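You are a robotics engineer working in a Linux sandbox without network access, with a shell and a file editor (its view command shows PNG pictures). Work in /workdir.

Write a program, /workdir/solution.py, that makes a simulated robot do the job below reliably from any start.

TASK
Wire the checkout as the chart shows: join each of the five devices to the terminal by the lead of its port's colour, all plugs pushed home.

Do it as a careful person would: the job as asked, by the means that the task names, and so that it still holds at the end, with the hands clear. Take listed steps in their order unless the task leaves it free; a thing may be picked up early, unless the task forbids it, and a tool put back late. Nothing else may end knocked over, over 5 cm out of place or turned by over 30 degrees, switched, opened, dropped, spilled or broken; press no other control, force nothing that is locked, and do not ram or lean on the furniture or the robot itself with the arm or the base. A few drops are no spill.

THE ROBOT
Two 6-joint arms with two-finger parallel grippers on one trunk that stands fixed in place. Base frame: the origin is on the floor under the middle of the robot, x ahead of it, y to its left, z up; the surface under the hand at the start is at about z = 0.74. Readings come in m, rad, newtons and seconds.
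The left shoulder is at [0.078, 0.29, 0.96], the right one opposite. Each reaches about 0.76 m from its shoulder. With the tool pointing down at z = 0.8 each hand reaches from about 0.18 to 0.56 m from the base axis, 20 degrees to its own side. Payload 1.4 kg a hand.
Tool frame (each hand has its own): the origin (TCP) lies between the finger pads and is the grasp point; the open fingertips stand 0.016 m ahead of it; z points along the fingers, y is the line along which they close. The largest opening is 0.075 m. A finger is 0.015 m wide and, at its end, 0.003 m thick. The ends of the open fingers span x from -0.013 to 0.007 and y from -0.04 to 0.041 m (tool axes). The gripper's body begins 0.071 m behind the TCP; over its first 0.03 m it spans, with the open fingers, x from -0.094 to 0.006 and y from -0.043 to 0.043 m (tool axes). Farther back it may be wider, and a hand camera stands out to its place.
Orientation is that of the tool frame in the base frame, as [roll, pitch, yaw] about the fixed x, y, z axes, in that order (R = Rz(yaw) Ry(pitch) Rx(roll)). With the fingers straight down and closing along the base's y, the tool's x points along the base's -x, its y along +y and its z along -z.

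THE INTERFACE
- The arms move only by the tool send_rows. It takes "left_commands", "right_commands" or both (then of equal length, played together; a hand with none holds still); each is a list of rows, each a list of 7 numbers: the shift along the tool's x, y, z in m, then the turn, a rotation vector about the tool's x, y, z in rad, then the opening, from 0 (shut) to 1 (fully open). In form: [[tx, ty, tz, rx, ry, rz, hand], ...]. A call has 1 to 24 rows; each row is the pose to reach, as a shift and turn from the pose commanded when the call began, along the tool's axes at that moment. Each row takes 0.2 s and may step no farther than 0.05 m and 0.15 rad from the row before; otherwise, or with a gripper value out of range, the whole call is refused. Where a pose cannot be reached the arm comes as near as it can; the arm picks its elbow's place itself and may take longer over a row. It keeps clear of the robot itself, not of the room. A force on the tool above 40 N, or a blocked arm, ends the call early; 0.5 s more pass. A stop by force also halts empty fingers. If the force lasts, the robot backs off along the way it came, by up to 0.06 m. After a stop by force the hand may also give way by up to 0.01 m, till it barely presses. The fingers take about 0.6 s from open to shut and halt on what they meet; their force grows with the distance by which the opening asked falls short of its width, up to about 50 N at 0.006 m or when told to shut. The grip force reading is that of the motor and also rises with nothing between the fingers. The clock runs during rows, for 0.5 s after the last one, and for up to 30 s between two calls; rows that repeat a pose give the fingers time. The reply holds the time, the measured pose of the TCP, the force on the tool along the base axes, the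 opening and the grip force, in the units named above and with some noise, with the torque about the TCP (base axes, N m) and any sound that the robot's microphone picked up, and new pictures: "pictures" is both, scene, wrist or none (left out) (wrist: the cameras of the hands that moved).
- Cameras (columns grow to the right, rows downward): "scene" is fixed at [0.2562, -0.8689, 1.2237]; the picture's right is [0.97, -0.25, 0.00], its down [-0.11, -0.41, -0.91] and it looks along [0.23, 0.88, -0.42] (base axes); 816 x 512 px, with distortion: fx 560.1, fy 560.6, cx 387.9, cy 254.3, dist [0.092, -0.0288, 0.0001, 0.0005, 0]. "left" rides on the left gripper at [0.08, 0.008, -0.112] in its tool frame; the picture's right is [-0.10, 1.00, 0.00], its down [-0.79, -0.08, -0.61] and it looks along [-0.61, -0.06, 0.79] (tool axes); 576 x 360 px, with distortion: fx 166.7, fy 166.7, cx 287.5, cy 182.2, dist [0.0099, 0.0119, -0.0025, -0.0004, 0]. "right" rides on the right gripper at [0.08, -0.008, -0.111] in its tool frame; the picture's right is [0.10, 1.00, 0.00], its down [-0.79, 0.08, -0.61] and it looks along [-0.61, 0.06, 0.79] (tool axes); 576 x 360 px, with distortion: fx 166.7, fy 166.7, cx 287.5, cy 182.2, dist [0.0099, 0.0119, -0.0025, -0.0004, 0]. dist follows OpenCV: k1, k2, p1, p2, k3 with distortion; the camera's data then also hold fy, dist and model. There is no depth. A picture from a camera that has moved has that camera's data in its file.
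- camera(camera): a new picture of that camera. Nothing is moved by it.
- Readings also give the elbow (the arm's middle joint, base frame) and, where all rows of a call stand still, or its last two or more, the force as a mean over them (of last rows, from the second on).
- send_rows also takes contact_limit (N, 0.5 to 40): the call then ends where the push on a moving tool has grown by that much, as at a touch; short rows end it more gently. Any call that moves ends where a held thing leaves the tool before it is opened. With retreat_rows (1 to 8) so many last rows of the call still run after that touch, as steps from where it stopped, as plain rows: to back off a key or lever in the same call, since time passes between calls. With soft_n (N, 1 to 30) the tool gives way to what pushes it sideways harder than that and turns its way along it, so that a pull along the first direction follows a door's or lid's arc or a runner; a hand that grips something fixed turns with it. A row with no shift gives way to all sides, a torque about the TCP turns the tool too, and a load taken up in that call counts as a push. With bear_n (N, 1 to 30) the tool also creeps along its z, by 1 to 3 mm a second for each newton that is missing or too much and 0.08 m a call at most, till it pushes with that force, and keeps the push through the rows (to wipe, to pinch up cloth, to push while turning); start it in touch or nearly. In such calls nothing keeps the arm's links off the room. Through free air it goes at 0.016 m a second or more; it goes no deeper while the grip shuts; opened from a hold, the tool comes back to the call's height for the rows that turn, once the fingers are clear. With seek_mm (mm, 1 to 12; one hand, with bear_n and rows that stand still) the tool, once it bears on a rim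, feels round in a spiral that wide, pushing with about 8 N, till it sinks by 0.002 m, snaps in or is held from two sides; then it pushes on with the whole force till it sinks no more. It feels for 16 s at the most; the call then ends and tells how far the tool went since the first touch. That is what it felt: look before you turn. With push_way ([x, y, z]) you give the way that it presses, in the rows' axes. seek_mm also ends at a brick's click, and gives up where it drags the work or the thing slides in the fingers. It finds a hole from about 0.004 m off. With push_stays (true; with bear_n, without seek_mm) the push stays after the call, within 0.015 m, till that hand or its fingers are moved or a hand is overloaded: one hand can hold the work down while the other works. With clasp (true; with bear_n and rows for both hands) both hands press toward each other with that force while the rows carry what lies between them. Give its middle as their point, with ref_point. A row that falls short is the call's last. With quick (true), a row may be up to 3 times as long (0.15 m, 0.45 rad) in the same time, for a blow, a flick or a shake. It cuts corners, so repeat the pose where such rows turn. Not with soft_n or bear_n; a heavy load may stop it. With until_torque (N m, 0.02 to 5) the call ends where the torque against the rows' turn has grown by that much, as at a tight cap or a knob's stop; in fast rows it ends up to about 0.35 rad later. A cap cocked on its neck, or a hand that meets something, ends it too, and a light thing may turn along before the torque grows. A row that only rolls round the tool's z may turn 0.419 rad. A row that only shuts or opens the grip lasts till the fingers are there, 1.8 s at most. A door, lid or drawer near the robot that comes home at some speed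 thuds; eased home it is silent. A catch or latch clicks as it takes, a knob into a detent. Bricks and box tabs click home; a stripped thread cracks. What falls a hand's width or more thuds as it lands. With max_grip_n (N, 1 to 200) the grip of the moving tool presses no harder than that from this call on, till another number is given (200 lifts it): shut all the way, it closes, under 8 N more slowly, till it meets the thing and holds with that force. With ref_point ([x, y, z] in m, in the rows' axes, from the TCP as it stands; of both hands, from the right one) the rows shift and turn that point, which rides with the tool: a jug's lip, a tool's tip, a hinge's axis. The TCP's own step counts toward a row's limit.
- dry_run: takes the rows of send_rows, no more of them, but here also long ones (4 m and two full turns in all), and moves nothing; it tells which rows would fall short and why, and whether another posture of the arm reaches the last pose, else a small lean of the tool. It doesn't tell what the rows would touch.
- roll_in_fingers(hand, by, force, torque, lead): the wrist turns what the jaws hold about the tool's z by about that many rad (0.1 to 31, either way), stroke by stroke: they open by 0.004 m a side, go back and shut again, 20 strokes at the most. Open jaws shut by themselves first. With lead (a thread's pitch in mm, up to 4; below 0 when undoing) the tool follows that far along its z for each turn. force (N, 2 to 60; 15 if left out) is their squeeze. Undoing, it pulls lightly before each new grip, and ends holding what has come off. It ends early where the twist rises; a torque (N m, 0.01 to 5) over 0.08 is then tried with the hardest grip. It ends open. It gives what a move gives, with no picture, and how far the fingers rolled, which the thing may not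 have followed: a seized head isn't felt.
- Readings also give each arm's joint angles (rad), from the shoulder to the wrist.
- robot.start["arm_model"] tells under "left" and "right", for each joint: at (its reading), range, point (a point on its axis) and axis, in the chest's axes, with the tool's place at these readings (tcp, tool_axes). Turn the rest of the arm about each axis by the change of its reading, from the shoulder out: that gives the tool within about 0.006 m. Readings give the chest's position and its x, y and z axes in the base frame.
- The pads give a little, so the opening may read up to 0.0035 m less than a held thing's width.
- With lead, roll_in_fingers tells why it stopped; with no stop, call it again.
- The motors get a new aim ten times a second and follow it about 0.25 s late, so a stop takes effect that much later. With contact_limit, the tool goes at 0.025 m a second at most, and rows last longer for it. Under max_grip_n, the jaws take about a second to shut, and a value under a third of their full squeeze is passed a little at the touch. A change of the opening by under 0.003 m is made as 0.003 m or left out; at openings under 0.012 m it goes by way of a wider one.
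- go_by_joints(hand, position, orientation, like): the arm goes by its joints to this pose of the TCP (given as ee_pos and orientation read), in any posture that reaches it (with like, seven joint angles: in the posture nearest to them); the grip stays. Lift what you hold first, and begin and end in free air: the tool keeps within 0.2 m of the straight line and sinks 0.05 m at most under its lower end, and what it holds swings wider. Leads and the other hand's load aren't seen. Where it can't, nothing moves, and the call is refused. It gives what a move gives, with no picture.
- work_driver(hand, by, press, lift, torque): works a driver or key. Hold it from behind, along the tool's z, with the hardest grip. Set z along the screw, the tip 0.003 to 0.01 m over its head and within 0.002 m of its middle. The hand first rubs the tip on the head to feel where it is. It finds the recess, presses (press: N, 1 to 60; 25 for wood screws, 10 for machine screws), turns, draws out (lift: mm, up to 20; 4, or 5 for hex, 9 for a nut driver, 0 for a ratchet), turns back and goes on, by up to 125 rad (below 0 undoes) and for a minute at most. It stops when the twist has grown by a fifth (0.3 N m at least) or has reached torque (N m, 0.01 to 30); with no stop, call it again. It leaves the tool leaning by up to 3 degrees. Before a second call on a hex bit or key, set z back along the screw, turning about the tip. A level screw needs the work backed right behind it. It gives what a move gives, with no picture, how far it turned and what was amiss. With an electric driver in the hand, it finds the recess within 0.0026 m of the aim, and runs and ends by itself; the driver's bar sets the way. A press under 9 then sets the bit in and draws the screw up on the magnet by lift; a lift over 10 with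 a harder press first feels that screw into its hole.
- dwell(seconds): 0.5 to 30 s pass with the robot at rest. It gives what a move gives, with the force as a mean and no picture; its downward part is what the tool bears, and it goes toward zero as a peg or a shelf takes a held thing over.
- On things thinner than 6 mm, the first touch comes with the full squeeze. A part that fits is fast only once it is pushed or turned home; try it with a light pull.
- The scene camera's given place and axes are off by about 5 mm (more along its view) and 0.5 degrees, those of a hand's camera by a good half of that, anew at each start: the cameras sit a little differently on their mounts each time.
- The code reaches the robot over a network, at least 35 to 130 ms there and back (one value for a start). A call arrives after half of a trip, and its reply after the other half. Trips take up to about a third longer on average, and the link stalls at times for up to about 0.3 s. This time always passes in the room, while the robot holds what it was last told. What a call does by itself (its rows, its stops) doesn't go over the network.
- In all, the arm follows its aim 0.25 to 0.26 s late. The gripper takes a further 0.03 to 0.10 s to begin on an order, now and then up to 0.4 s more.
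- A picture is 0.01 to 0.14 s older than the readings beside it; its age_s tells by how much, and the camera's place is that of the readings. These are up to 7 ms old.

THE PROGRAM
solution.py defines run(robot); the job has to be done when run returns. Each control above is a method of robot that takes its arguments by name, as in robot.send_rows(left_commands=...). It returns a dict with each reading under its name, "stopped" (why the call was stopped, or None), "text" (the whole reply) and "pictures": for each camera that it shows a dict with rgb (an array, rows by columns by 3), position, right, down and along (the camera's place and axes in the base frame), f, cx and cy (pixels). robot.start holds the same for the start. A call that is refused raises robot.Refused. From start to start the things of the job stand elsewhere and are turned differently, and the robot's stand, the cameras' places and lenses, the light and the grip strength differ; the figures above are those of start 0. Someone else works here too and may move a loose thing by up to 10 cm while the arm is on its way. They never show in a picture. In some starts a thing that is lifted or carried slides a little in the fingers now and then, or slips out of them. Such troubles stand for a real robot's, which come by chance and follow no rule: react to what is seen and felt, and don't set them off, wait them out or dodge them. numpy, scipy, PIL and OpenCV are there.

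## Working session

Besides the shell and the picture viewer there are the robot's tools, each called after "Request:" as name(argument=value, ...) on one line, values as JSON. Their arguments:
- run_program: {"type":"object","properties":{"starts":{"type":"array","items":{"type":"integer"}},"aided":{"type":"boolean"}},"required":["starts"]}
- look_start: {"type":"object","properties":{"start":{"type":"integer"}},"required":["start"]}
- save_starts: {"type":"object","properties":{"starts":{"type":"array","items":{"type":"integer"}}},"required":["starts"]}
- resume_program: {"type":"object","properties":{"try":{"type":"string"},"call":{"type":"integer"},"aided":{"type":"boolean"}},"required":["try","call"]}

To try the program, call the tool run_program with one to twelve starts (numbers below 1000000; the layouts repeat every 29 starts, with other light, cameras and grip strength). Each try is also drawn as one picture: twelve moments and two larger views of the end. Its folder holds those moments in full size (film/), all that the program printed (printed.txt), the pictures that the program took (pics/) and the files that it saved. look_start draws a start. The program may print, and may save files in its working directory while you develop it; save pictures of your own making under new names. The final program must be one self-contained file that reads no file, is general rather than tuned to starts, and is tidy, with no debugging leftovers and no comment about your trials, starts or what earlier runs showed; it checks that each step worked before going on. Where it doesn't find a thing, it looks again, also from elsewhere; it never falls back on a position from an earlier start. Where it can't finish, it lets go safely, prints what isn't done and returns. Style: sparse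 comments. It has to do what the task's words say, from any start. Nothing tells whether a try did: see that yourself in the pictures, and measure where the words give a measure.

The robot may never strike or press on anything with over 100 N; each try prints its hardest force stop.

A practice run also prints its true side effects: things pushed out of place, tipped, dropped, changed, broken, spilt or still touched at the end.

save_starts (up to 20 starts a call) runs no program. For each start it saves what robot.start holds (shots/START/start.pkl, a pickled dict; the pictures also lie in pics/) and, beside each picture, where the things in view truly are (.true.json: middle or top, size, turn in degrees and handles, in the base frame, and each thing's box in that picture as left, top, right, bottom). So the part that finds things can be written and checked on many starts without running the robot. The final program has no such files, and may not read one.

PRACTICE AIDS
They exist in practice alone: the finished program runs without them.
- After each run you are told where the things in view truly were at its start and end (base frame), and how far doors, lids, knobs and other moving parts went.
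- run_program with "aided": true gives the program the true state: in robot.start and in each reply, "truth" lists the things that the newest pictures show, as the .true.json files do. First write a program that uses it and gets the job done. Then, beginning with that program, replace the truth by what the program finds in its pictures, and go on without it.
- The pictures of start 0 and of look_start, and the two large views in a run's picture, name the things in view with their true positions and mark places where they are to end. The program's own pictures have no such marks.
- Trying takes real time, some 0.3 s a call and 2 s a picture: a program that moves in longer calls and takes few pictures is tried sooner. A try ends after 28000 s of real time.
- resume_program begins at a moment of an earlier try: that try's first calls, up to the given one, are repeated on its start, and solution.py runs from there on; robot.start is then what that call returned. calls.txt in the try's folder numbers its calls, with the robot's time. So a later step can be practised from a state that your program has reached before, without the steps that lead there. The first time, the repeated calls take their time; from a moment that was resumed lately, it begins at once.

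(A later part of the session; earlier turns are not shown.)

```bash
cd /workdir && cat src/e_plan.py src/z_dev.py; cat dev/ed.py dev/fin.sh dev/mk.sh dev/m.py dev/ev.sh
```

```text
class Job(Hands):
    """Decides what to take next, and where to put it."""

    def __init__(self, robot):
        super().__init__(robot)
        self.counter = None
        self.failures, self.misses, self.setbacks, self.shifted = (dict.fromkeys(COLOURS, 0) for _ in range(4))
        self.laid = {colour: [] for colour in COLOURS}
        self.doubtful = set()

    def scan(self, place, depth):
        try:
            self.counter.update(self.look_down(place, depth))
        except Unreachable:
            return
        except Trouble as trouble:
            print(f"A look at the counter failed: {trouble}")
        note("plugs", self)  #D

    def search(self, colour):
        """Look, from ever farther off, until all loose plugs of a colour are known."""
        row, counter, tried = self.row, self.counter, []
        near = [(0, 0), (0.08, -0.04), (-0.08, -0.04), (0.05, 0.07), (-0.05, 0.07)]
        far = [(side * far, 0) for far in (0.18, 0.32, 0.46, 0.6) for side in (1, -1)]
        while counter.missing(colour) and len(tried) < 14:
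            spots = counter.whereabouts(colour) + (near if (counter.owner == colour).sum() > 150 else near + far)
            spots = [spot for spot in np.minimum(spots, [row.places.max() + 0.16, 0.21])
                     if spot[0] > row.places.min() - 0.17 and all(np.linalg.norm(spot - old) > 0.045 for old in tried)]
            if not spots:
                return
            tried.append(spots[0])
            self.scan(*spots[0])

    def order(self):
        """The leads still to be wired: one that is begun, then those with a wide span and a short way.

        Those that lie by the trunk come later, and those with a port there last.
        """
        row = self.row

        def rank(colour):
            first, last = map(row.place, row.of_colour(colour))
            places = [row.spot(plug.middle)[0] for plug in self.counter.plugs[colour]]
            way = abs(np.mean(places or self.counter.whereabouts(colour)[0]) - (first + last) / 2)
            return (self.failures[colour] // 6, len(row.free(colour)), row.cornered(last), self.in_corner(colour),
                    way - 0.3 * (last - first))

        return sorted((colour for colour in COLOURS if row.free(colour) and self.failures[colour] < 18), key=rank)

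    def handle(self, grip, plug, action):
        """Take a loose plug and do something with it, provided that it lies as it was thought to."""
        row, known = self.row, self.counter.plugs[plug.colour]
        others = [other for other in known if other is not plug]
        known.clear()
        seen, view = self.hover(grip, plug)
        if np.linalg.norm(seen.middle - plug.middle) > 0.015 or abs(wrap(seen.yaw - plug.yaw)) > 0.3:
            known += others + [seen]
            return
        wired = {port.colour for port in row.ports if port.filled} - {plug.colour}
        covered = cable_at(view, seen, (-0.01, 0.045), wired)

        def take():
            hold = self.grasp(grip, seen)
            self.misses[plug.colour] = 0
            if covered:
                note("covered")  #D
                self.back_out(hold, grip)
            return hold

        self.work_on(grip, seen, take, action)

    def work_on(self, grip, plug, take, action):
        """Take a plug, act and let go, whatever happens."""
        row, arm, hold = self.row, grip.arm, None
        try:
            hold = take()
            action(hold)
        except FAULTS:
            note("trouble", traceback.format_exc().split("\n")[-2])  #D
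            if hold and abs(arm.opening - hold.width) < 0.003:
                self.give_up(hold, grip)
            raise
        finally:
            place, depth = row.spot(arm.pose()[0])
            place += np.clip(row.spot(plug.middle)[0] - place, -0.07, 0.07)
            self.counter.forget(plug.colour, np.array([place, max(depth, 0.13)]))
            self.let_go(arm)

    def give_up(self, hold, grip, dislike=lambda spots: 0.0):
        """Draw a plug back from the row and lay it down."""
        row, plug = self.row, hold.plug()
        if row.spot(plug.tip)[1] < 0.015:
            port = min(row.of_colour(hold.colour), key=lambda port: np.linalg.norm(self.offset(hold, port)))
            self.pull(hold, port)
        place, depth = row.spot(plug.middle)
        spot = self.find_spot(plug, grip, lambda spots: dislike(spots) + 3 * np.maximum(0.14 - spots[..., 1], 0))
        self.lay(hold, *(spot or (place, max(depth, 0.1), plug.yaw)))

    def find_spot(self, plug, grip, dislike, takers=None):
        """The cheapest spot to lay a plug on with this grip, from which one of the takers can take it again."""
        row, counter = self.row, self.counter
        spots, room = counter.spots[::4, ::4], counter.room(plug.colour)[::4, ::4]

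        def beyond(spot, distance):
            return np.linalg.norm(spots - spot, axis=-1) - distance

        cost = beyond(row.spot(plug.middle), 0) + dislike(spots)
        cost += 8 * np.maximum(0.032 - room, 0) + 3 * np.maximum(spots[..., 1] - 0.17, 0) + 9 * (spots[..., 1] < 0.07)
        cost += sum(5 * np.maximum(beyond([row.place(port), 0], 0.19), 0)
                    for port in row.of_colour(plug.colour) if port.filled)
        cost += sum(5 * np.maximum(-beyond(row.spot(other.middle), 0.06), 0)
                    for other in counter.plugs[plug.colour] if other is not plug)
        cost += 3 * np.maximum(-beyond(row.spot(TRUNK), 0.17), 0) + row.cornered(spots[..., 0] + 0.06)
        cost += sum(0.04 * (beyond(spot, 0.03) < 0) for spot in self.laid[plug.colour])
        options = sorted((cost[i, j] + 0.06 * abs(angle), *spots[i, j], row.yaw + angle)
                         for i, j in np.argwhere(cost < 2) for angle in (0.0, 0.5, -0.5, 1.0, -1.0)
                         if abs(wrap(row.yaw + angle - plug.yaw)) < 2)
        takers = takers or [Grip(arm, 0.6) for arm in self.arms]
        for _, place, depth, yaw in options[:1500]:
            middle = row.point(place, depth, LEVEL)
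            if self.fits(grip, middle, yaw, 0.03) and any(
                    all(self.fits(taker, middle, yaw + twist, 0.06) for twist in (-0.35, 0.35)) for taker in takers):
                return place, depth, yaw
        return None

    def shift(self, plug, dislike, takers=None):
        """Lay a plug elsewhere."""
        self.shifted[plug.colour] += 1
        for grip in self.grips(plug.middle, plug.yaw)[:5]:
            spot = self.find_spot(plug, grip, dislike, takers)
            if spot:
                note("shift", self, plug, grip, spot)  #D
                self.laid[plug.colour].append(spot[:2])
                return self.handle(grip, plug, lambda hold: self.lay(hold, *spot))
        raise Stuck(f"the {plug.colour} plug cannot be moved")

    def find_drag(self, colour):
        """A grip, spot, yaw and way for drawing a lead by its cable into the open and toward its ports."""
        row = self.row
        middle = np.mean([row.place(port) for port in row.of_colour(colour)])
        for spot, along in self.counter.strands(colour):
            ways = np.array([[middle, 0.28] - spot, [middle - spot[0], 0.01], [0, 1]])
            for yaw in along + np.array([0.0, 0.5, -0.5]):
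                for grip in self.grips(row.point(*spot, TABLE + 0.002), yaw, False):
                    for way in 0.08 * ways / np.linalg.norm(ways, axis=1, keepdims=True):
                        if self.fits(grip, row.point(*spot + way, TABLE + 0.01), yaw):
                            return grip, spot, yaw, way
        raise Trouble(f"the {colour} lead is out of reach")

    def drag(self, colour):
        self.scan(*self.find_drag(colour)[1])
        grip, spot, yaw, way = self.find_drag(colour)
        note("==== drag", colour, grip.arm.name, grip.tilt, spot, round(yaw, 2), way)  #D
        self.counter.forget(colour, spot + way / 2)
        self.pinch(grip, spot, yaw, way)

    def in_corner(self, colour):
        places = [self.row.spot(plug.middle)[0] for plug in self.counter.plugs[colour]]
        return bool(places and self.row.cornered(min(places) + 0.05))

    def clear_corner(self, colour):
        """Tow one lead on, to free the gap between the trunk and the row for this one. Tells whether one was due.

        The leads are laid side by side, the first one farthest, so that none is drawn over another.
        """
        row = self.row
        plugs = {other: sorted(found, key=lambda plug: row.spot(plug.middle)[0])
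                 for other, found in self.counter.plugs.items() if found and self.shifted[other] < 6}
        queue = sorted(plugs, key=lambda other: row.spot(plugs[other][0].middle)[0])
        passes = row.cornered(row.place(row.free(colour)[-1]))
        while queue and not (self.in_corner(queue[-1]) and (passes or queue[-1] == colour)):
            queue.pop()
        for i, other in enumerate(queue):
            goal = np.array([row.spot(TRUNK)[0] - 0.27, 0.1])
            if other != queue[-1]:
                goal = np.array([min(row.places.min() - 0.04 + 0.155 * i, goal[0]), 0.2])
            if row.spot(plugs[other][0].middle)[0] > goal[0] + 0.06:
                plug = min(plugs[other], key=lambda plug: not self.grips(plug.middle, plug.yaw))
                self.make_room(plug, lambda spots: 3 * np.linalg.norm(spots - goal, axis=-1),
                               self.pluggers(row.free(other)[0]))
                return True
        return False

    def make_room(self, plug, dislike, takers=None):
        try:
            self.shift(plug, dislike, takers)
        except Trouble as trouble:
            note("TROUBLE", trouble)  #D
            self.count(plug.colour, trouble)

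    def clear_way(self, colour, order):
        """Move one plug from where this lead is going to lie. Tells whether there was one."""
        row, counter = self.row, self.counter
        blockers = [plug for other in order if other != colour and self.shifted[other] < 6
                    for plug in counter.plugs[other] if counter.cover(colour, row.spot(plug.middle)) < 1]
        if not blockers:
            return False
        plug = max(blockers, key=lambda plug: (bool(self.grips(plug.middle, plug.yaw)), row.spot(plug.middle)[1]))
        earlier = order[1:order.index(plug.colour)]
        self.make_room(plug, lambda spots: 9.0 * (counter.cover(colour, spots) < 1.17)
                       + 0.08 * np.any([counter.cover(other, spots) < 1.17 for other in earlier], 0))
        return True

    def wire(self, colour):
        """Plug in one plug of a lead, or bring it within reach of the arm that can. The plug that leads goes first."""
        row, failures = self.row, self.failures[colour]
        plugs = sorted(self.counter.plugs[colour], key=lambda plug: row.spot(plug.middle)[0])
        ports = row.free(colour)
        if not plugs:
            raise Stuck(f"no {colour} plug was found")
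        if len(plugs) < len(ports):
            ports = [ports[int(row.spot(plugs[0].middle)[0] > self.counter.whereabouts(colour)[0])]]
        pairs = list(zip(plugs, ports))
        if (sum(row.place(port) - row.spot(plug.middle)[0] for plug, port in pairs) > 0) != (failures % 8 > 5):
            pairs.reverse()
        plug, port = pairs[0]
        if row.cornered(row.place(port)):
            # The other plug would be towed to where it cannot be gripped.
            port = row.free(colour)[0]
        takers = self.pluggers(port)
        if not takers:
            raise Trouble(f"a {colour} port is out of reach")
        grips = self.choose(takers, plug.middle, plug.yaw)
        if not grips and any(np.linalg.norm(row.spot(plug.middle) - spot) < 0.05 for spot in self.laid[colour]):
            grips = self.choose(self.pluggers(port, PLUGGING[-1:]), plug.middle, plug.yaw)
        for grip in grips if abs(wrap(plug.yaw - row.yaw)) < 2 else ():
            note("wire", self, plug, grip, port)  #D
            return self.handle(grip, plug, lambda hold: self.insert(hold, grip, port, failures % 3 < 2))
        if len(pairs) == 1 or self.grips(plug.middle, plug.yaw):
            return self.shift(plug, lambda spots: 1.3 * np.maximum(np.abs(spots[..., 0] - row.place(port)) - 0.12, 0),
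                              takers)
        other = pairs[1][0]
        self.shift(other, lambda spots: 3 * np.maximum(row.spot(other.middle)[1] + 0.08 - spots[..., 1], 0))

    def look_at_seat(self, place):
        """A close picture of the plugs round a place of the row, with landmarks if that can be had."""
        row, view = self.row, None
        for tilt, depth, near in ((0.15, 0.03, 0.01), (0.4, 0.045, 0.01), (0.6, 0.06, 0.04), (0.6, 0.07, 0.3)):
            arm = self.best_arm(row.point(place, depth, 0.832), hand_axes(row.yaw, tilt))
            pose = self.reachable(arm, place, depth, 0.832, 0.0, tilt)
            if pose and abs(row.spot(pose[0])[0] - place) < near:
                arm.grip = 0.0
                self.travel(arm, *pose, height=0.832)
                view = self.look(arm)
                if len(view.marks) >= 2:
                    break
        if view is None:
            raise Trouble("a port is out of sight")
        return view

    def inspect(self, ports):
        """See which of these ports hold a plug, and push home one that stands out. Tells whether all was as thought."""
        row, view, proud, right = self.row, None, [], True
        way = -self.active.side
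        for port in sorted(ports, key=lambda port: way * row.place(port)):
            seat = row.seat(port)
            if view is None or abs((view.eye - seat.middle) @ row.along) > 0.06:
                view = self.look_at_seat(row.place(port) + 0.025 * way)
            fits = [best_fit(view, row, seat, SEATED, [(-out, 0, 0)]) for out in (0.0, 0.003, 0.006, 0.01)]
            out, plug = max((((seat.middle - plug.middle) @ row.inward, plug) for plug in fits),
                            key=lambda fit: fit[1].score - (fit[0] < -0.0012) - 5 * fit[0])
            note("seat", self, port, plug)  #D
            bare = view.plate(row.middle(port), row.along, port.colour, 0.003)[1]
            there = bare < 0.55 if port.filled else bare < 0.4 and plug.score > 0.35
            if there and port.pushes < 3 and (not port.filled or out > (0.0035 if port.pushes else 0.0015)):
                proud.append((port, Plug(port.colour, seat.middle - max(out, 0) * row.inward, seat.axes)))
            elif port.filled and not there:
                port.filled = right = False
                self.counter.forget(port.colour, np.array([row.place(port), 0.1]))
        for port, plug in proud:
            self.push_home(port, plug)
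        return right and not proud

    def work_on_seated(self, port, plug, action):
        takers = self.pluggers(port)
        if not takers:
            raise Trouble(f"a {port.colour} port is out of reach")
        grip = max(takers, key=lambda grip: grip.arm.ease(*grip.pose(plug.middle, plug.yaw, rolled=True)) - grip.tilt)
        note("wire", self, plug, grip, port)  #D
        self.work_on(grip, plug, lambda: self.grasp_seated(grip, plug), lambda hold: action(hold, grip))

    def push_home(self, port, plug):
        """Push on a plug that stands out. One that had not snapped in before and does not now is taken out."""
        latched = port.filled and not port.pushes
        port.pushes += 1

        def action(hold, grip):
            self.press(hold, port)
            port.filled |= latched
            if not port.filled:
                self.give_up(hold, grip)

        self.work_on_seated(port, plug, action)

    def tow_out(self, port):
        """Unplug a lead whose other plug cannot be brought to its port, and tow it into the open."""
        self.work_on_seated(port, self.row.seat(port), lambda hold, grip: self.give_up(
            hold, grip, lambda spots: 3 * np.maximum(0.19 - spots[..., 1], 0)))

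    def count(self, colour, trouble):
        """Keep track of what goes wrong with a lead."""
        self.failures[colour] += 1
        self.setbacks[colour] += 1
        self.misses[colour] += isinstance(trouble, Missed) + isinstance(trouble, Stuck)
        if isinstance(trouble, Stuck) and self.counter.missing(colour):
            self.doubtful.update(self.row.of_colour(colour))

    def step(self, order):
        """Do the next thing toward wiring the first of these leads."""
        row, colour = self.row, order[0]
        for other in order:
            if self.misses[other] > 1:
                self.misses[other] = 0
                self.search(other)
                return self.drag(other)
        for other in order:
            if other == colour or self.counter.missing(other) == 2 and self.failures[other] < 3:
                self.search(other)
        seated = [port for port in row.of_colour(colour) if port.filled]
        if seated and self.setbacks[colour] > 5:
            self.setbacks[colour] = 0
            self.tow_out(seated[0])
        elif seated or not (self.clear_corner(colour) or self.clear_way(colour, order)):
            self.wire(colour)

    def work(self):
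        row = self.row
        self.survey()
        self.counter = Counter(row)
        places = np.linspace(row.places.min() - 0.05, row.places.max() + 0.05, 5)
        for place in places if self.active.side < 0 else places[::-1]:
            self.scan(place, 0.15)
        for colour in COLOURS:
            self.search(colour)
        for _ in range(140):
            order = self.order()
            if sum(self.failures.values()) > 14: break  #D
            if not order or any("pop" in arm.heard for arm in self.arms):
                self.doubtful.update(port for port in row.ports if port.filled)
            try:
                if self.doubtful or not order:
                    ports, self.doubtful = self.doubtful, set()
                    for arm in self.arms:
                        arm.heard.clear()
                    if self.inspect(ports) and not order:
                        return
                else:
                    self.step(order)
            except FAULTS as trouble:
                note("TROUBLE", trouble if isinstance(trouble, Trouble) else traceback.format_exc())  #D
                if order:
                    self.count(order[0], trouble)

    def finish(self):
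        """Take the hands clear, and tell what is not done."""
        for arm in sorted(self.arms, key=lambda arm: arm is not self.active):
            try:
                self.stow(arm)
            except FAULTS as trouble:
                print(f"The {arm.name} hand is not back at rest: {trouble}")
        left = [colour for colour in COLOURS if sum(port.filled for port in self.row.of_colour(colour)) < 2]
        print(f"Not wired: the {', '.join(left)} lead." if left else "All ten plugs are home.")


def run(robot):
    job = Job(robot)
    try:
        job.work()
    except FAULTS as trouble:
        print(f"The work was broken off: {trouble}")
    job.finish()


import pickle, time, traceback
np.set_printoptions(precision=4, suppress=True, linewidth=170)
LOG = []; EV = []
NOTES = open('notes.txt', 'w')
def say(*a): print(*a, file=NOTES, flush=True)
class Rec:
    def __init__(s, robot):
        s.robot = robot; s.Refused = robot.Refused; s.start = robot.start; LOG.append(robot.start); s.n = 0; s.last = robot.start; s.truth = robot.start.get('truth', [])
    def send_rows(s, **k):
        r = s.robot.send_rows(**k); s.n += 1; r['call'] = s.n; r['args'] = k; LOG.append(r); s.last = r
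        if r.get('truth') and r.get('pictures'): s.truth = r['truth']
        if s.n > 1500: raise RuntimeError('cap')
        if r['stopped']: say(s.n, '  STOPPED', r['stopped'][:70])
        if 'out of reach' in r['text']: say(s.n, '  STOPPED short', r['text'].partition('can: ')[2][:90].split('\n')[0])
        if 'heard' in r['text']: say(s.n, '  ', heard(r))
        return r
    def camera(s, **k):
        s.n += 1; r = s.robot.camera(**k); LOG.append(dict(call=s.n)); return r
def mm(x): return np.round(np.array(x) * 1000, 1)
def heard(r): return [l for l in r['text'].split('\n') if 'heard' in l]
def note(tag, *a):
    n = REC.n
    if tag == 'look':
        v = a[0]; v.call = n; v.keep = np.clip(v.rgb * 0.7 + 0.5, 0, 255).astype(np.uint8); REC.last['pictures'][v.arm.name]['rgb'] = None; v.reply = {k: x for k, x in REC.last.items() if k != 'pictures'}; v.command = v.arm.command
        say(n, 'look', v.arm.name, len(v.marks), mm(v.slack))
    elif tag == 'plugs':
        j = a[0]; say(n, 'plugs', ' '.join(c[0] + ':' + ','.join('(%.0f %.0f %.0f)' % (*j.row.spot(p.middle) * 1000, np.degrees(wrap(p.yaw - j.row.yaw))) for p in ps) for c, ps in j.counter.plugs.items()))
    elif tag == 'low': say(n, 'low', a[0].middle, round(np.degrees(a[0].yaw), 1), round(a[0].score, 2))
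    elif tag == 'shut': say(n, 'shut', mm(a[0].pose()[0] - a[1]), a[0].opening, 'lift', a[2])
    elif tag in ('shift', 'wire'):
        j, p, g, t = a; say(n, '====', tag, p.colour, mm(j.row.spot(p.middle)), round(np.degrees(wrap(p.yaw - j.row.yaw))), g.arm.name, g.tilt, 'f'*round(g.flip/3)+'l'*bool(g.lean)+'r'*round(abs(g.roll)*4), '->', (mm(t[:2]), round(np.degrees(t[2] - j.row.yaw))) if tag == 'shift' else mm(j.row.place(t)), 't', REC.last['t'])
    elif tag == 'seat':
        j, port, p = a; s = j.row.seat(port); say(n, 'seat', port.colour, mm(j.row.place(port)), mm((p.middle - s.middle) @ s.axes), round(p.score, 2))
    elif tag in ('hold', 'check', 'slid'):
        h, p = a; o = h.plug(); P, R = h.arm.pose()
        T = [t for t in REC.last.get('truth', []) if t['name'] == h.colour + ' plug']
        if T: tag += ' true %d' % (min(T, key=lambda t: np.linalg.norm(t['centre'] - p.middle))['tilt'] - 90)
        say(n, tag, 'moved', mm((p.middle - o.middle) @ o.axes), np.degrees(o.axes.T @ turn_between(o.axes, p.axes)).round(1), 'tip', mm((p.tip - o.tip) @ o.axes), 'score %.2f' % p.score, 'from tcp', mm((p.middle - P) @ p.axes), 'pitch %.1f' % np.degrees(p.axes[2, 0]))
    elif tag in ('step', 'lean', 'end'):
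        j, h, port = a[:3]; e = np.degrees(turn_between(turn(j.row.yaw * UP), h.plug().axes)).round(1); pl = h.plug()
        T = [t for t in REC.last.get('truth', []) if t['name'] == port.colour + ' plug']
        t = min(T, key=lambda t: np.linalg.norm(t['centre'] - pl.middle)) if T else None
        EV.append((n, tag, port.colour, j.row.place(port), h.arm.name, j.offset(h, port), pl.middle, pl.axes, t, a[3:], 'snap' in h.arm.heard))
        say(n, ' ', tag, mm(j.offset(h, port)), e, *a[3:], *((mm(t['centre']), t['yaw'], t['tilt']) if t else ()))
    else: say(n, tag, *a)
def save(job):
    for a in job.arms: a.robot = None
    for v in job.row.views: v.rgb = v.__dict__.pop('keep', np.zeros((360, 576, 3), np.uint8))
    def plain(o): return {k: x for k, x in o.__dict__.items() if k not in ('arm', 'marks', 'robot')}
    for r in LOG[1:]:
        for k, p in r.get('pictures', {}).items(): p['rgb'] = None
    pickle.dump(dict(log=LOG, ev=EV, arms=[plain(a) for a in job.arms], row=(job.row.yaw, job.row.distance, job.row.places), ports=[plain(p) for p in job.row.ports],
        views=[dict(plain(v), side=v.arm.name, marks=[(job.row.ports.index(m[0]), *m[1:]) for m in v.marks]) for v in job.row.views]), open('log.pkl', 'wb'))
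def run(robot):
    global REC
    REC = Rec(robot); job = Job(REC)
    try: main(job)
    except Exception as e: say(traceback.format_exc()); print('CRASH', repr(e)[:100])
    print('cpu', time.process_time(), 'FILLED', sum(p.filled for p in job.row.ports), job.failures); save(job)
def sub(f,a,b):
    s=open(f).read(); assert s.count(a)==1,(f,a,s.count(a)); open(f,'w').write(s.replace(a,b))
def cut(f,a,b,new):
    s=open(f).read(); i=s.index(a); j=s.index(b,i) if b else len(s); open(f,'w').write(s[:i]+new+s[j:])
A='src/a_arm.py'; B='src/b_view.py'; C='src/c_plug.py'; D='src/d_job.py'; E='src/e_plan.py'; Z='src/z_dev.py'
#!/bin/bash
cd /workdir; cat src/[a-e]_*.py | grep -v '#D$' > solution.py; python3 -m py_compile solution.py; wc -l solution.py
#!/bin/bash
cd /workdir; cat src/[a-e]_*.py src/z_dev.py $1 > solution.py; python3 -m py_compile solution.py
def main(job):
    job.work()
    job.finish()
#!/bin/bash
# events of a run: ev.sh run [from] [to]
f=runs/$1/notes.txt; [ -f $f ] || f=runs/$1/printed.txt
grep -E "====|  end|TROUBLE|slid|pop|STOPPED" $f | grep -v "^ " | awk -v a=${2:-0} -v b=${3:-99999} '$1>=a && $1<=b' | sed -E 's/array//; s/stopped in row//; s/the commanded pos.*//; s/ t [0-9.]+$//; s/ +/ /g; s/([0-9]{2}|[[ (-][1-9])\.[0-9]?([] ,])/\1\2/g; s/\[ /[/g; s/==== //' | cut -c1-110
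```

```bash
cd /workdir && ls runs | tail -30 | tr '\n' ' '; echo; dev/ev.sh 043_start53 | head -90
```

```text
032_start22 032_start25 032_start3 032_start4 032_start5 032_start6 033_start2 033_start24 033_start7 034_start24 034_start7 035_start26 035_start27 035_start28 036_start24 037_start24 037_start7 038_start24 038_start7 039_start24 040_start24 040_start7 041_start36 041_start53 041_start82 042_start24 043_start111 043_start36 043_start53 043_start65 
37 shift red [-124 86] 13 left 0.6 -> (([-95, 128 ]), 0)
63 wire white [-287 35] 16 left 0.6 r -> -358.6
98 end [14 0.8 0.8] [-10 -10 0.2] [613 111 774] -45 90
103 wire white [-218 63] 28 left 0.6 -> -127.7
117 slid true 1 moved [-1 -0. 0. ] [-0. -0. -0.] tip [-1 -0. 0. ] score 0.76 from tcp [8 -0.4 -9] pitch 0.5
117 slid true 1 moved [2 -0.1 -1] [-0.1 -3 -0.3] tip [2 -0.2 0. ] score 0.77 from tcp [12 -0.4 -12] pitch 4.1
134 end [16 -0.5 -0.1] [-0.7 -0.4 0.4] [448 275 774] -44 90
137 shift red [-95 128] -1 left 0.6 -> (([-95, 160 ]), 0)
163 wire yellow [-321 133 ] -29 left 0.6 -> -56.0
197 end [10 0. 1 ] [-0.2 -0.1 0. ] [395 325 774] -45 90
202 wire yellow [-173 177] -61 left 0.6 -> -280.8
235 end [13 0.4 -1 ] [-1 0.1 0.4] [554 166 774] -45 90
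238 shift red [-95 159] -10 right 0.6 -> (([-367, 176 ]), -29)
269 shift blue [13 60] -4 left 0.6 -> (([-223, 128 ]), 0)
295 shift green [333 36] 6 left 0.6 l -> (([-79, 112 ]), 0)
324 shift blue [-217 125] 20 right 0.6 -> (([-271, 112 ]), 0)
362 wire green [-81 117] 3 left 0.6 -> -205.0
379 TROUBLE the green plug was not gripped squarely
382 wire green [-83 117] -3 left 0.6 -> -205.0
397 TROUBLE the green plug was not gripped squarely
402 drag green left 0.1 [-0.0854 0.148 ] -2.22 [-0.0354 0.0717]
420 wire green [-118 182] -13 left 0.6 -> -205.1
436 TROUBLE the green plug was not gripped squarely
439 wire green [-120 182] -10 left 0.6 -> -205.1
455 TROUBLE the green plug was not gripped squarely
460 drag green left 0.0 [-0.0203 0.2144] 4.17 [-0.0715 0.036 ]
476 shift green [-135 172] 30 right 0.6 -> (([-95, 144 ]), 0)
491 TROUBLE the fingers did not get round the green plug
495 wire green [-134 172] 28 left 0.6 -> -204.7
508 TROUBLE the fingers did not get round the green plug
512 drag green left 0.72 [-0.0835 0.263 ] -2.06 [-0.0775 0.0198]
527 wire blue [-149 166] 29 left 0.6 -> -23.5
530 wire blue [-160 154] 16 left 0.6 -> -23.4
575 end [13 -0.1 -0.1] [0.1 0.1 0.1] [371 351 774] -45 90
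580 wire blue [-138 118] -61 left 0.23 -> 185.6
611 end [14 -0.2 2] [0.4 -0.3 0.2] [224 499 774] -45 90
614 shift green [15 186] 90 left 0.0 f -> (([-127, 112 ]), 0)
629 TROUBLE the green plug was not gripped squarely
629 shift red [-205 199] 40 right 0.6 -> (([-127, 160 ]), 0)
661 shift red [-268 185] -22 left 0.6 -> (([-399, 176 ]), -57)
690 shift green [18 187] 79 left 0.1 f -> (([-95, 144 ]), 0)
706 TROUBLE the green plug was not gripped squarely
719 drag green right 0.0 [-0.1161 0.282 ] 3.41 [-0.0799 -0.0047]
734 wire red [-231 152] 26 left 0.6 -> 12.3
772 end [12 -0.5 -0.4] [-0.2 -0.5 0.6] [344 375 773] -45 92
777 wire red [-99 124] -68 left 0.23 -> 83.4
803 slid true 1 moved [-0.7 0.2 1 ] [-0. 0. -0.] tip [-0.7 0.2 1 ] score 0.71 from tcp [20 -1 -13] pitch 0.4
803 slid true 1 moved [-4 0.2 4] [-0.3 5 0.1] tip [-4 0.3 2] score 0.75 from tcp [17 -0.9 -8] pitch -4.7
820 end [10 -0.1 1] [-0.1 -0.3 0.5] [294 426 775] -45 88
831 TROUBLE the green plug cannot be moved
833 drag green right 0.1 [-0.1848 0.2627] 3.57 [0.0768 0.0224]
854 shift green [-24 203 ] 79 right 0.6 -> (([-127, 160 ]), 0)
871 TROUBLE the green plug was not gripped squarely
881 shift green [-20 205] 87 right 0.72 -> (([-63, 112 ]), 0)
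898 TROUBLE the green plug was not gripped squarely
910 drag green right 0.0 [-0.1218 0.2894] 3.21 [-0.0761 -0.0246]
934 TROUBLE the green plug cannot be moved
936 drag green left 0.0 [-0.1387 0.266 ] -0.02 [-0.053 0.0599]
962 shift green [-144 247] 101 left 0.3 f -> (([-159, 176 ]), 0)
977 TROUBLE the green plug was not gripped squarely
986 shift green [-145 248] 96 left 0.3 f -> (([-191, 160 ]), 0)
1001 TROUBLE the green plug was not gripped squarely
1012 drag green left 0.72 [-0.1697 0.3089] 3.91 [0. 0.08]
1052 TROUBLE no green plug was found
```

```bash
cd /workdir && dev/ev.sh 043_start111 | head -130; cat dev/v1.py dev/sh.py dev/off.py
```

```text
37 shift red [-127 87] 13 left 0.6 -> (([-116, 144 ]), 0)
63 wire white [-291 35] 16 left 0.6 r -> -362.6
96 end [13 0.6 0.5] [-10 -10 0.3] [613 111 774] -45 90
101 wire white [-220 62] 29 left 0.6 -> -129.3
115 slid true 0 moved [2 -0.2 -0.9] [-0. 0. -0.] tip [2 -0.2 -0.9] score 0.80 from tcp [12 -0.1 -10] pitch 0.4
115 slid true 0 moved [-3 0. 1] [-0.5 4 -1 ] tip [-3 -0.5 -0.6] score 0.80 from tcp [7 0.3 -7] pitch -4.0
135 end [14 -0.2 1 ] [-0.5 -0.5 0.4] [448 275 774] -44 89
138 wire yellow [-323 133] -29 left 0.6 -> -57.4
172 end [10 -0.8 -0.4] [-0.5 -0.2 0.1] [395 325 774] -45 89
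177 wire yellow [-164 182 ] -72 left 0.6 -> -282.5
211 end [13 0.5 -1] [-0.7 -0.5 0.3] [554 166 774] -45 89
214 shift red [-115 132] 1 left 0.6 -> (([-388, 176 ]), -57)
242 shift blue [16 59] -2 left 0.6 -> (([-196, 176 ]), 0)
270 shift green [336 36] 6 left 0.6 l -> (([-84, 112 ]), 0)
301 wire green [-85 123] 10 left 0.6 -> -202.0
317 TROUBLE the green plug was not gripped squarely
322 wire green [-89 120] 16 left 0.6 -> -201.9
337 TROUBLE the green plug was not gripped squarely
344 drag green left 0.0 [-0.0416 0.2117] 3.75 [-0.0672 0.0434]
359 wire green [-112 127] 50 left 0.23 -> -202.0
367 TROUBLE the left arm cannot reach that far
369 shift green [-110 125] 53 left 0.1 -> (([-116, 128 ]), 0)
384 TROUBLE the green plug was not gripped squarely
387 wire green [-111 128 ] 49 left 0.23 -> -201.9
395 TROUBLE the left arm cannot reach that far
397 wire green [-111 127] 50 left 0.23 -> -201.9
405 TROUBLE the left arm cannot reach that far
405 shift blue [-134 234] 22 right 0.6 -> (([-132, 160 ]), 0)
435 wire blue [-130 163 ] 0 left 0.6 -> -21.6
449 slid true 4 moved [-11 2.6 7 ] [0. -0. 0.] tip [-11 2.6 7 ] score 0.84 from tcp [-3 0.6 -6] pitch -0.0
449 slid true 4 moved [-11 2.5 6] [0.8 -3 0.2] tip [-11 2.6 8] score 0.86 from tcp [-3 0.5 -6] pitch 3.6
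449 taken slid
457 TROUBLE the blue plug sits badly in the fingers
459 wire blue [-31 176] 29 left 0.6 -> -21.7
462 wire blue [-25 158] 24 left 0.6 -> -21.7
492 end [20 -0.6 6] [-0.9 0.7 -0.4] [362 342 793] -44 99
509 end [-0.2 -0.2 0. ] [-1 0.8 0.1] [362 340 778] -44 99
526 end [0.4 -0.5 2 ] [-1 1. -0.1] [363 340 780] -44 99
543 end [-1 0.8 -2] [-1 1. -0.1] [361 340 775] -44 99
558 TROUBLE the blue plug did not go in
561 shift green [-13 135] 54 left 0.3 -> (([-68, 96 ]), 0)
584 wire blue [-116 128] -1 left 0.6 -> -21.8
597 slid true 0 moved [0.1 0.2 -0.4] [0. 0. -0.] tip [0.1 0.2 -0.4] score 0.80 from tcp [11 0.6 -13] pitch -0.
597 slid true 0 moved [-2 0.3 0.9] [0.2 2 -0.5] tip [-2 0. -0.4] score 0.80 from tcp [9 0.7 -11] pitch -2.6
616 end [13 -0.8 0.5] [-0.5 -0.4 0.3] [371 351 774] -44 90
621 wire blue [-155 126] -45 left 0.23 -> 187.4
648 slid true 2 moved [1 0.3 -1] [-0. -0. 0.] tip [1 0.3 -1] score 0.75 from tcp [25 -0.3 -15] pitch -0.8
648 slid true 2 moved [8 0.4 -0.9] [-0.8 26 0.1] tip [5 0.4 -13] score 0.83 from tcp [35 -0.1 0.5] pitch -25.9
663 end [15 0.1 2] [0.1 -0.4 0.1] [223 499 774] -45 90
666 wire red [-236 146] 18 left 0.6 -> 14.2
701 end [11 -0.5 0.4] [-0.4 -0.5 0.6] [344 375 775] -44 88
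706 wire red [-106 150] -56 left 0.23 -> 85.2
722 slid true 0 moved [1 -0.2 -0.9] [-0. -0. 0.] tip [1 -0.2 -0.9] score 0.75 from tcp [24 -0.5 -17] pitch 0.7
722 slid true 0 moved [1 -0.1 -0.7] [-0.6 -1 0.4] tip [1 0. -0.2] score 0.75 from tcp [23 -0.5 -17] pitch 1.7
741 end [10 -1 1.8] [-0.1 -0.4 0. ] [294 425 775] -43 88
744 shift green [-45 66] 108 left 0.6 f -> (([-292, 192 ]), 0)
747 wire green [-39 70] -17 left 0.6 -> -94.2
761 slid true 1 moved [-3 -0.1 2] [0. -0. -0.] tip [-3 -0.1 2] score 0.76 from tcp [4 0.4 -8 ] pitch 0.1
761 slid true 1 moved [3 -0.4 -0.2] [0.4 -5 -1] tip [3 -1 2.2] score 0.83 from tcp [9 0.4 -11] pitch 5.6
779 end [8 0.4 0.8] [-0.8 -0.2 0.4] [421 299 774] 135 90
792 wire green [-94 14] 0 left 0.6 -> -94.2
804 ['heard: pop']
819 wire green [-118 175] -9 left 0.6 -> -94.2
833 slid true 0 moved [-4 0.1 2] [0. -0. -0.] tip [-4 0.1 2] score 0.78 from tcp [5 0.4 -10] pitch -0.0
833 slid true 0 moved [-4 0.1 2] [0.1 -0.7 -0.7] tip [-4 -0.2 3] score 0.82 from tcp [4 0.5 -10] pitch 0.6
854 end [10 0.7 0.1] [-0.5 -0.2 0.3] [421 299 774] 135 89
859 wire green [-186 55] -46 left 0.6 -> -203.4
870 STOPPED 2 (left hand): the force on the tool passed its limit a
873 TROUBLE the left arm was stopped: 2 (left hand): the force on the tool passed its limit at 54 N (the readi
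883 TROUBLE no green plug was found
900 drag green left 0.6 [-0.151 0.1075] -0.06 [0.0009 0.08 ]
918 shift green [-202 148] -122 left 0.6 -> (([-196, 144 ]), -29)
958 shift green [-192 145] -125 left 0.6 -> (([-164, 144 ]), -29)
994 shift green [-128 181] -150 left 0.6 -> (([-132, 160 ]), -57)
1030 shift green [-116 181] -156 left 0.6 -> (([-164, 176 ]), -57)
1068 wire green [-167 177] -110 left 0.6 -> -203.4
1083 slid true 2 moved [-7 0.6 2] [0. -0. -0.] tip [-7 0.6 2] score 0.79 from tcp [4 0.5 -7] pitch 0.1
1083 slid true 2 moved [-6 0.6 2] [0.1 -1 -1] tip [-6 -0. 2] score 0.86 from tcp [6 0.6 -8] pitch 1.9
1101 end [14 -0.1 -1] [-0.5 -0.2 0.5] [498 222 774] 135 91
1114 TROUBLE a port is out of sight
1124 TROUBLE a port is out of sight
1134 TROUBLE a port is out of sight
1144 TROUBLE a port is out of sight
1156 TROUBLE a port is out of sight
1166 TROUBLE a port is out of sight
1176 TROUBLE a port is out of sight
1188 TROUBLE a port is out of sight
1198 TROUBLE a port is out of sight
1210 TROUBLE a port is out of sight
1222 TROUBLE a port is out of sight
1232 TROUBLE a port is out of sight
1242 TROUBLE a port is out of sight
1252 TROUBLE a port is out of sight
1262 TROUBLE a port is out of sight
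1274 TROUBLE a port is out of sight
1284 TROUBLE a port is out of sight
1294 TROUBLE a port is out of sight
1306 TROUBLE a port is out of sight
1316 TROUBLE a port is out of sight
1328 TROUBLE a port is out of sight
1338 TROUBLE a port is out of sight
1348 TROUBLE a port is out of sight
1358 TROUBLE a port is out of sight
1368 TROUBLE a port is out of sight
1378 TROUBLE a port is out of sight
1388 TROUBLE a port is out of sight
1398 TROUBLE a port is out of sight
1408 TROUBLE a port is out of sight
1418 TROUBLE a port is out of sight
1428 TROUBLE a port is out of sight
1438 TROUBLE a port is out of sight
1450 TROUBLE a port is out of sight
1460 TROUBLE a port is out of sight
1472 TROUBLE a port is out of sight
1482 TROUBLE a port is out of sight
1492 TROUBLE a port is out of sight
exec(open('dev/off.py').read())
row=load(sys.argv[1]); ims=[]
for p in row.ports: p.filled=False
for c in map(int,sys.argv[2:]):
    v=row.by[c]; im,f=top(v,row); t=time.time()
    for col in COLOURS:
        for p in find_plugs(v,row,col):
            cv2.arrowedLine(im,f(p.middle),f(p.tip),(255,0,255),1); cv2.putText(im,'%.2f'%p.score,f(p.middle-0.02*row.along),0,0.4,(255,255,255))
    print(time.time()-t); cv2.putText(im,str(c),(5,15),0,0.5,(0,255,255)); ims.append(im)
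if len(ims)%2: ims.append(ims[0]*0)
cv2.imwrite('tmp/a.png',np.vstack([np.hstack(ims[i:i+2]) for i in range(0,len(ims),2)]))
# show views by call: sh.py run calls...
exec(open('dev/off.py').read())
row=load('runs/'+sys.argv[1]); ims=[]
for c in map(int,sys.argv[2:]):
    c=min(row.by,key=lambda k:abs(k-c)); v=row.by[c]; im=np.clip(v.rgb[...,::-1]*1.1,0,255).astype(np.uint8).copy()
    cv2.putText(im,str(c),(5,15),0,0.5,(0,255,255)); ims.append(im)
if len(ims)%2: ims.append(ims[0]*0)
cv2.imwrite('tmp/a.png',np.vstack([np.hstack(ims[i:i+2]) for i in range(0,len(ims),2)]))
import sys,pickle,time,glob
for f in ('a_arm','b_view','c_plug','d_job','e_plan'): exec(open(f'src/{f}.py').read())
np.set_printoptions(precision=4,suppress=True,linewidth=170)
class Rb:
    def __init__(s,st): s.start=st
def resid(row):
    o={0.0:[],LABEL:[]}
    for v in row.views:
        for i,h,px,sp in v.marks: o[h].append(px-v.project(row.middle(i)+h*UP))
    return {k:(len(x),np.median(np.abs(x),0)*1.48,np.std(x,0)) for k,x in o.items() if x}
def replay(d):
    L=pickle.load(open(d+'/log.pkl','rb')); rb=Rb(L[0])
    A=[Arm(rb,'left'),Arm(rb,'right')]; row=Row(A); n={'left':0,'right':0}
    for r in L[2:]:
        for a in A: a.read(r)
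        for a in A:
            if a.name in r.get('pictures',{}):
                v=View(a,r['pictures'][a.name]); v.reply=r
                if not row.ports: row.begin(v); continue
                n[a.name]+=1
                if row.register(v,n[a.name]<5) and n[a.name]<12: row.discover(v)
    print(row.prune(),resid(row)); row.adjust(); row.truth=L[0].get('truth')
    return row

def load(d):
    D=pickle.load(open(d+'/log.pkl','rb')); rb=Rb(D['log'][0]); A=[Arm(rb,'left'),Arm(rb,'right')]
    for a,x in zip(A,D['arms']): a.__dict__.update(x)
    row=Row(A); row.yaw,row.distance,row.places=D['row']
    for x in D['ports']: p=Port(''); p.__dict__.update(x); row.ports.append(p)
    for x in D['views']:
        v=View.__new__(View); v.__dict__.update(x); v.arm=A[x['side']=='right']; v.rgb=v.rgb.astype(np.float32)/(0.7 if v.rgb.dtype==np.uint8 else 1); v.marks=[(row.ports[m[0]],*m[1:]) for m in x['marks']]; row.views.append(v)
    row.complete=True; row.log=D['log']; row.by={getattr(v,'call',0):v for v in row.views}
    return row
def top(v,row,s0=-0.5,s1=0.45,d1=0.33,z=TABLE+0.008,cell=0.001):
    s,d=np.meshgrid(np.arange(s1,s0,-cell),np.arange(-0.04,d1,cell))
    P=row.point(s[...,None],d[...,None],z); im=v.sample(P)*np.where(v.sees(P),1,0.4)[...,None]
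    return np.clip(im[...,::-1]*1.2,0,255).astype(np.uint8).copy(), (lambda p:(int((s1-row.spot(p)[0])/cell),int((row.spot(p)[1]+0.04)/cell)))

def rebalance(v,row):
    v.balance(row.point(v.eye @ row.along + np.linspace(-0.25, 0.25, 40)[:, None, None], np.linspace(0.01, 0.2, 20)[:, None], TABLE))

def note(*a): pass
def jobof(d):
    row=load('runs/'+d); job=Job.__new__(Job); Job.__init__(job,Rb(row.log[0])); job.arms,job.row=row.arms,row; job.active=row.arms[0]
    for p in row.ports: p.filled=False
    job.counter=Counter(row); return job,row
def gs(g): return '%s%.2f/%d%s%s'%(g.arm.name[0],g.tilt,g.back*1000,'f'*bool(g.flip),' r%.2f'%g.roll if g.roll else '')
```

```bash
cd /workdir && sed -n '/^295 /,/^400 /p' runs/043_start53/notes.txt | cut -c1-170 | head -60; python3 dev/sh.py 043_start53 300 305 312 322 370 377
```

```text
295 look left 10 [ 0.3 -0.1 -0.5  0.   1.  -0.2]
295 plugs r:(-367 175 -22),(-214 185 23) b:(-217 125 12),(-97 197 43) g:(225 26 -173),(334 37 6) y: w:
295 ==== shift green [333.8  36.9] 6 left 0.6 l -> (array([-79.5, 112. ]), 0) t 364.5
298 look left 2 [ 0.   0.3  0.9  0.7  0.7 -1.2]
300 look left 2 [ 0.   0.5  1.4  1.1  1.5 -1.9]
300 low [0.1018 0.5894 0.7491] 50.7 0.94
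307 look left 2 [ 0.2  0.4  1.4  1.1  0.1 -1.6]
307 shut [0.6 0.5 5.4] 0.0172 lift 0.0
307 hold true 0 moved [ 3.2 -1.7  0. ] [-0.  -0.  -0.8] tip [ 3.2 -2.1  0. ] score 0.44 from tcp [ 11.4   3.  -14.8] pitch 0.0
307 route 0.25 [[332.0, 52.0, 817.0], [276.0, 52.0, 817.0], [220.0, 52.0, 842.0], [172.0, 52.0, 817.0], [140.0, 52.0, 817.0], [94.0, 107.0, 817.0], [41.0, 127.0, 817.0], 
322 look left 5 [ 0.  -0.1 -0.4 -0.7  0.1 -0.4]
322 plugs r:(-214 186 24),(-366 175 -22) b:(-217 125 17),(-97 197 43) g:(-80 117 0) y: w:
324 look left 3 [-0.  -0.1 -0.7 -1.2 -0.1  0. ]
324 plugs r:(-213 186 25),(-366 175 -22) b:(-217 125 20),(-96 197 43) g:(-80 118 1),(-15 179 -18) y: w:
324 ==== shift blue [-217.1  125.1] 20 right 0.6  -> (array([-271.5,  112. ]), 0) t 404.4
328 look right 5 [-0.  -0.7 -0.9 -0.5  0.2 -1. ]
330 look right 7 [-0.3 -0.4 -0.5 -0.3  1.5  0.2]
330 low [0.4378 0.1423 0.7491] 55.0 0.77
337 look right 8 [-0.  -0.5 -0.   0.3  0.5 -0.6]
337 shut [0.1 1.2 0.3] 0.0172 lift 0.0
337 hold true -9 moved [0.8 1.1 0. ] [-0.   0.   0.7] tip [ 0.8  1.4 -0. ] score 0.72 from tcp [  8.8   1.  -10.6] pitch -0.0
348 look right 7 [ 0.1 -0.2 -0.1 -0.   0.7  0.1]
348 shut [-1.9 -2.4 -3.4] 0.0168 lift 0.003
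348 hold true 0 moved [-2.4  0.9 -0. ] [-0.   0.   0.2] tip [-2.4  1.  -0. ] score 0.74 from tcp [ 9.7  0.9 -9.8] pitch -0.0
348 route 0.0 [[-219.0, 138.0, 810.0], [-251.0, 128.0, 810.0]]
362 look left 9 [ 0.  -0.1 -0.3  0.   1.5 -0.7]
362 plugs r:(-216 185 23),(-368 174 -22) b:(-273 112 0),(-132 181 44) g:(-81 118 3),(-17 181 -19) y: w:
362 ==== wire green [-81.4 117.6] 3 left 0.6  -> -205.0 t 450.8
365 look left 10 [-0.  -0.1  0.   0.6  1.6 -0.2]
367 look left 8 [-0.5  0.  -0.2 -0.5  1.5  0.3]
367 low [0.3476 0.2452 0.7491] 44.3 0.74
376 look left 8 [-0.6  0.2 -0.  -0.1  1.5 -0.3]
376 shut [ 0.5  0.3 -0.3] 0.0152 lift 0.0
376 trouble <run_path>.Missed: the green plug was not gripped squarely
379 TROUBLE the green plug was not gripped squarely
382 look left 7 [ 0.1 -0.  -0.2  0.   0.4 -0.4]
382 plugs r:(-216 185 23),(-368 175 -22) b:(-272 112 1),(-133 182 45) g:(-84 118 -3),(-14 179 -20) y: w:
382 ==== wire green [-83.6 117.7] -3 left 0.6  -> -205.0 t 471.4
385 look left 12 [ 0.2 -0.4  0.   0.4  0.9 -0.4]
387 look left 8 [ 0.  -0.4  0.  -0.2  0.8  0.5]
387 low [0.3487 0.2437 0.7491] 39.9 0.59
394 look left 7 [-0.8  0.1 -0.2 -0.9  1.  -0.7]
394 shut [ 0.1 -0.4 -0.2] 0.0152 lift 0.0
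394 trouble <run_path>.Missed: the green plug was not gripped squarely
397 TROUBLE the green plug was not gripped squarely
400 look left 7 [-0.  -0.  -0.1 -0.1  0.2  0.1]
```

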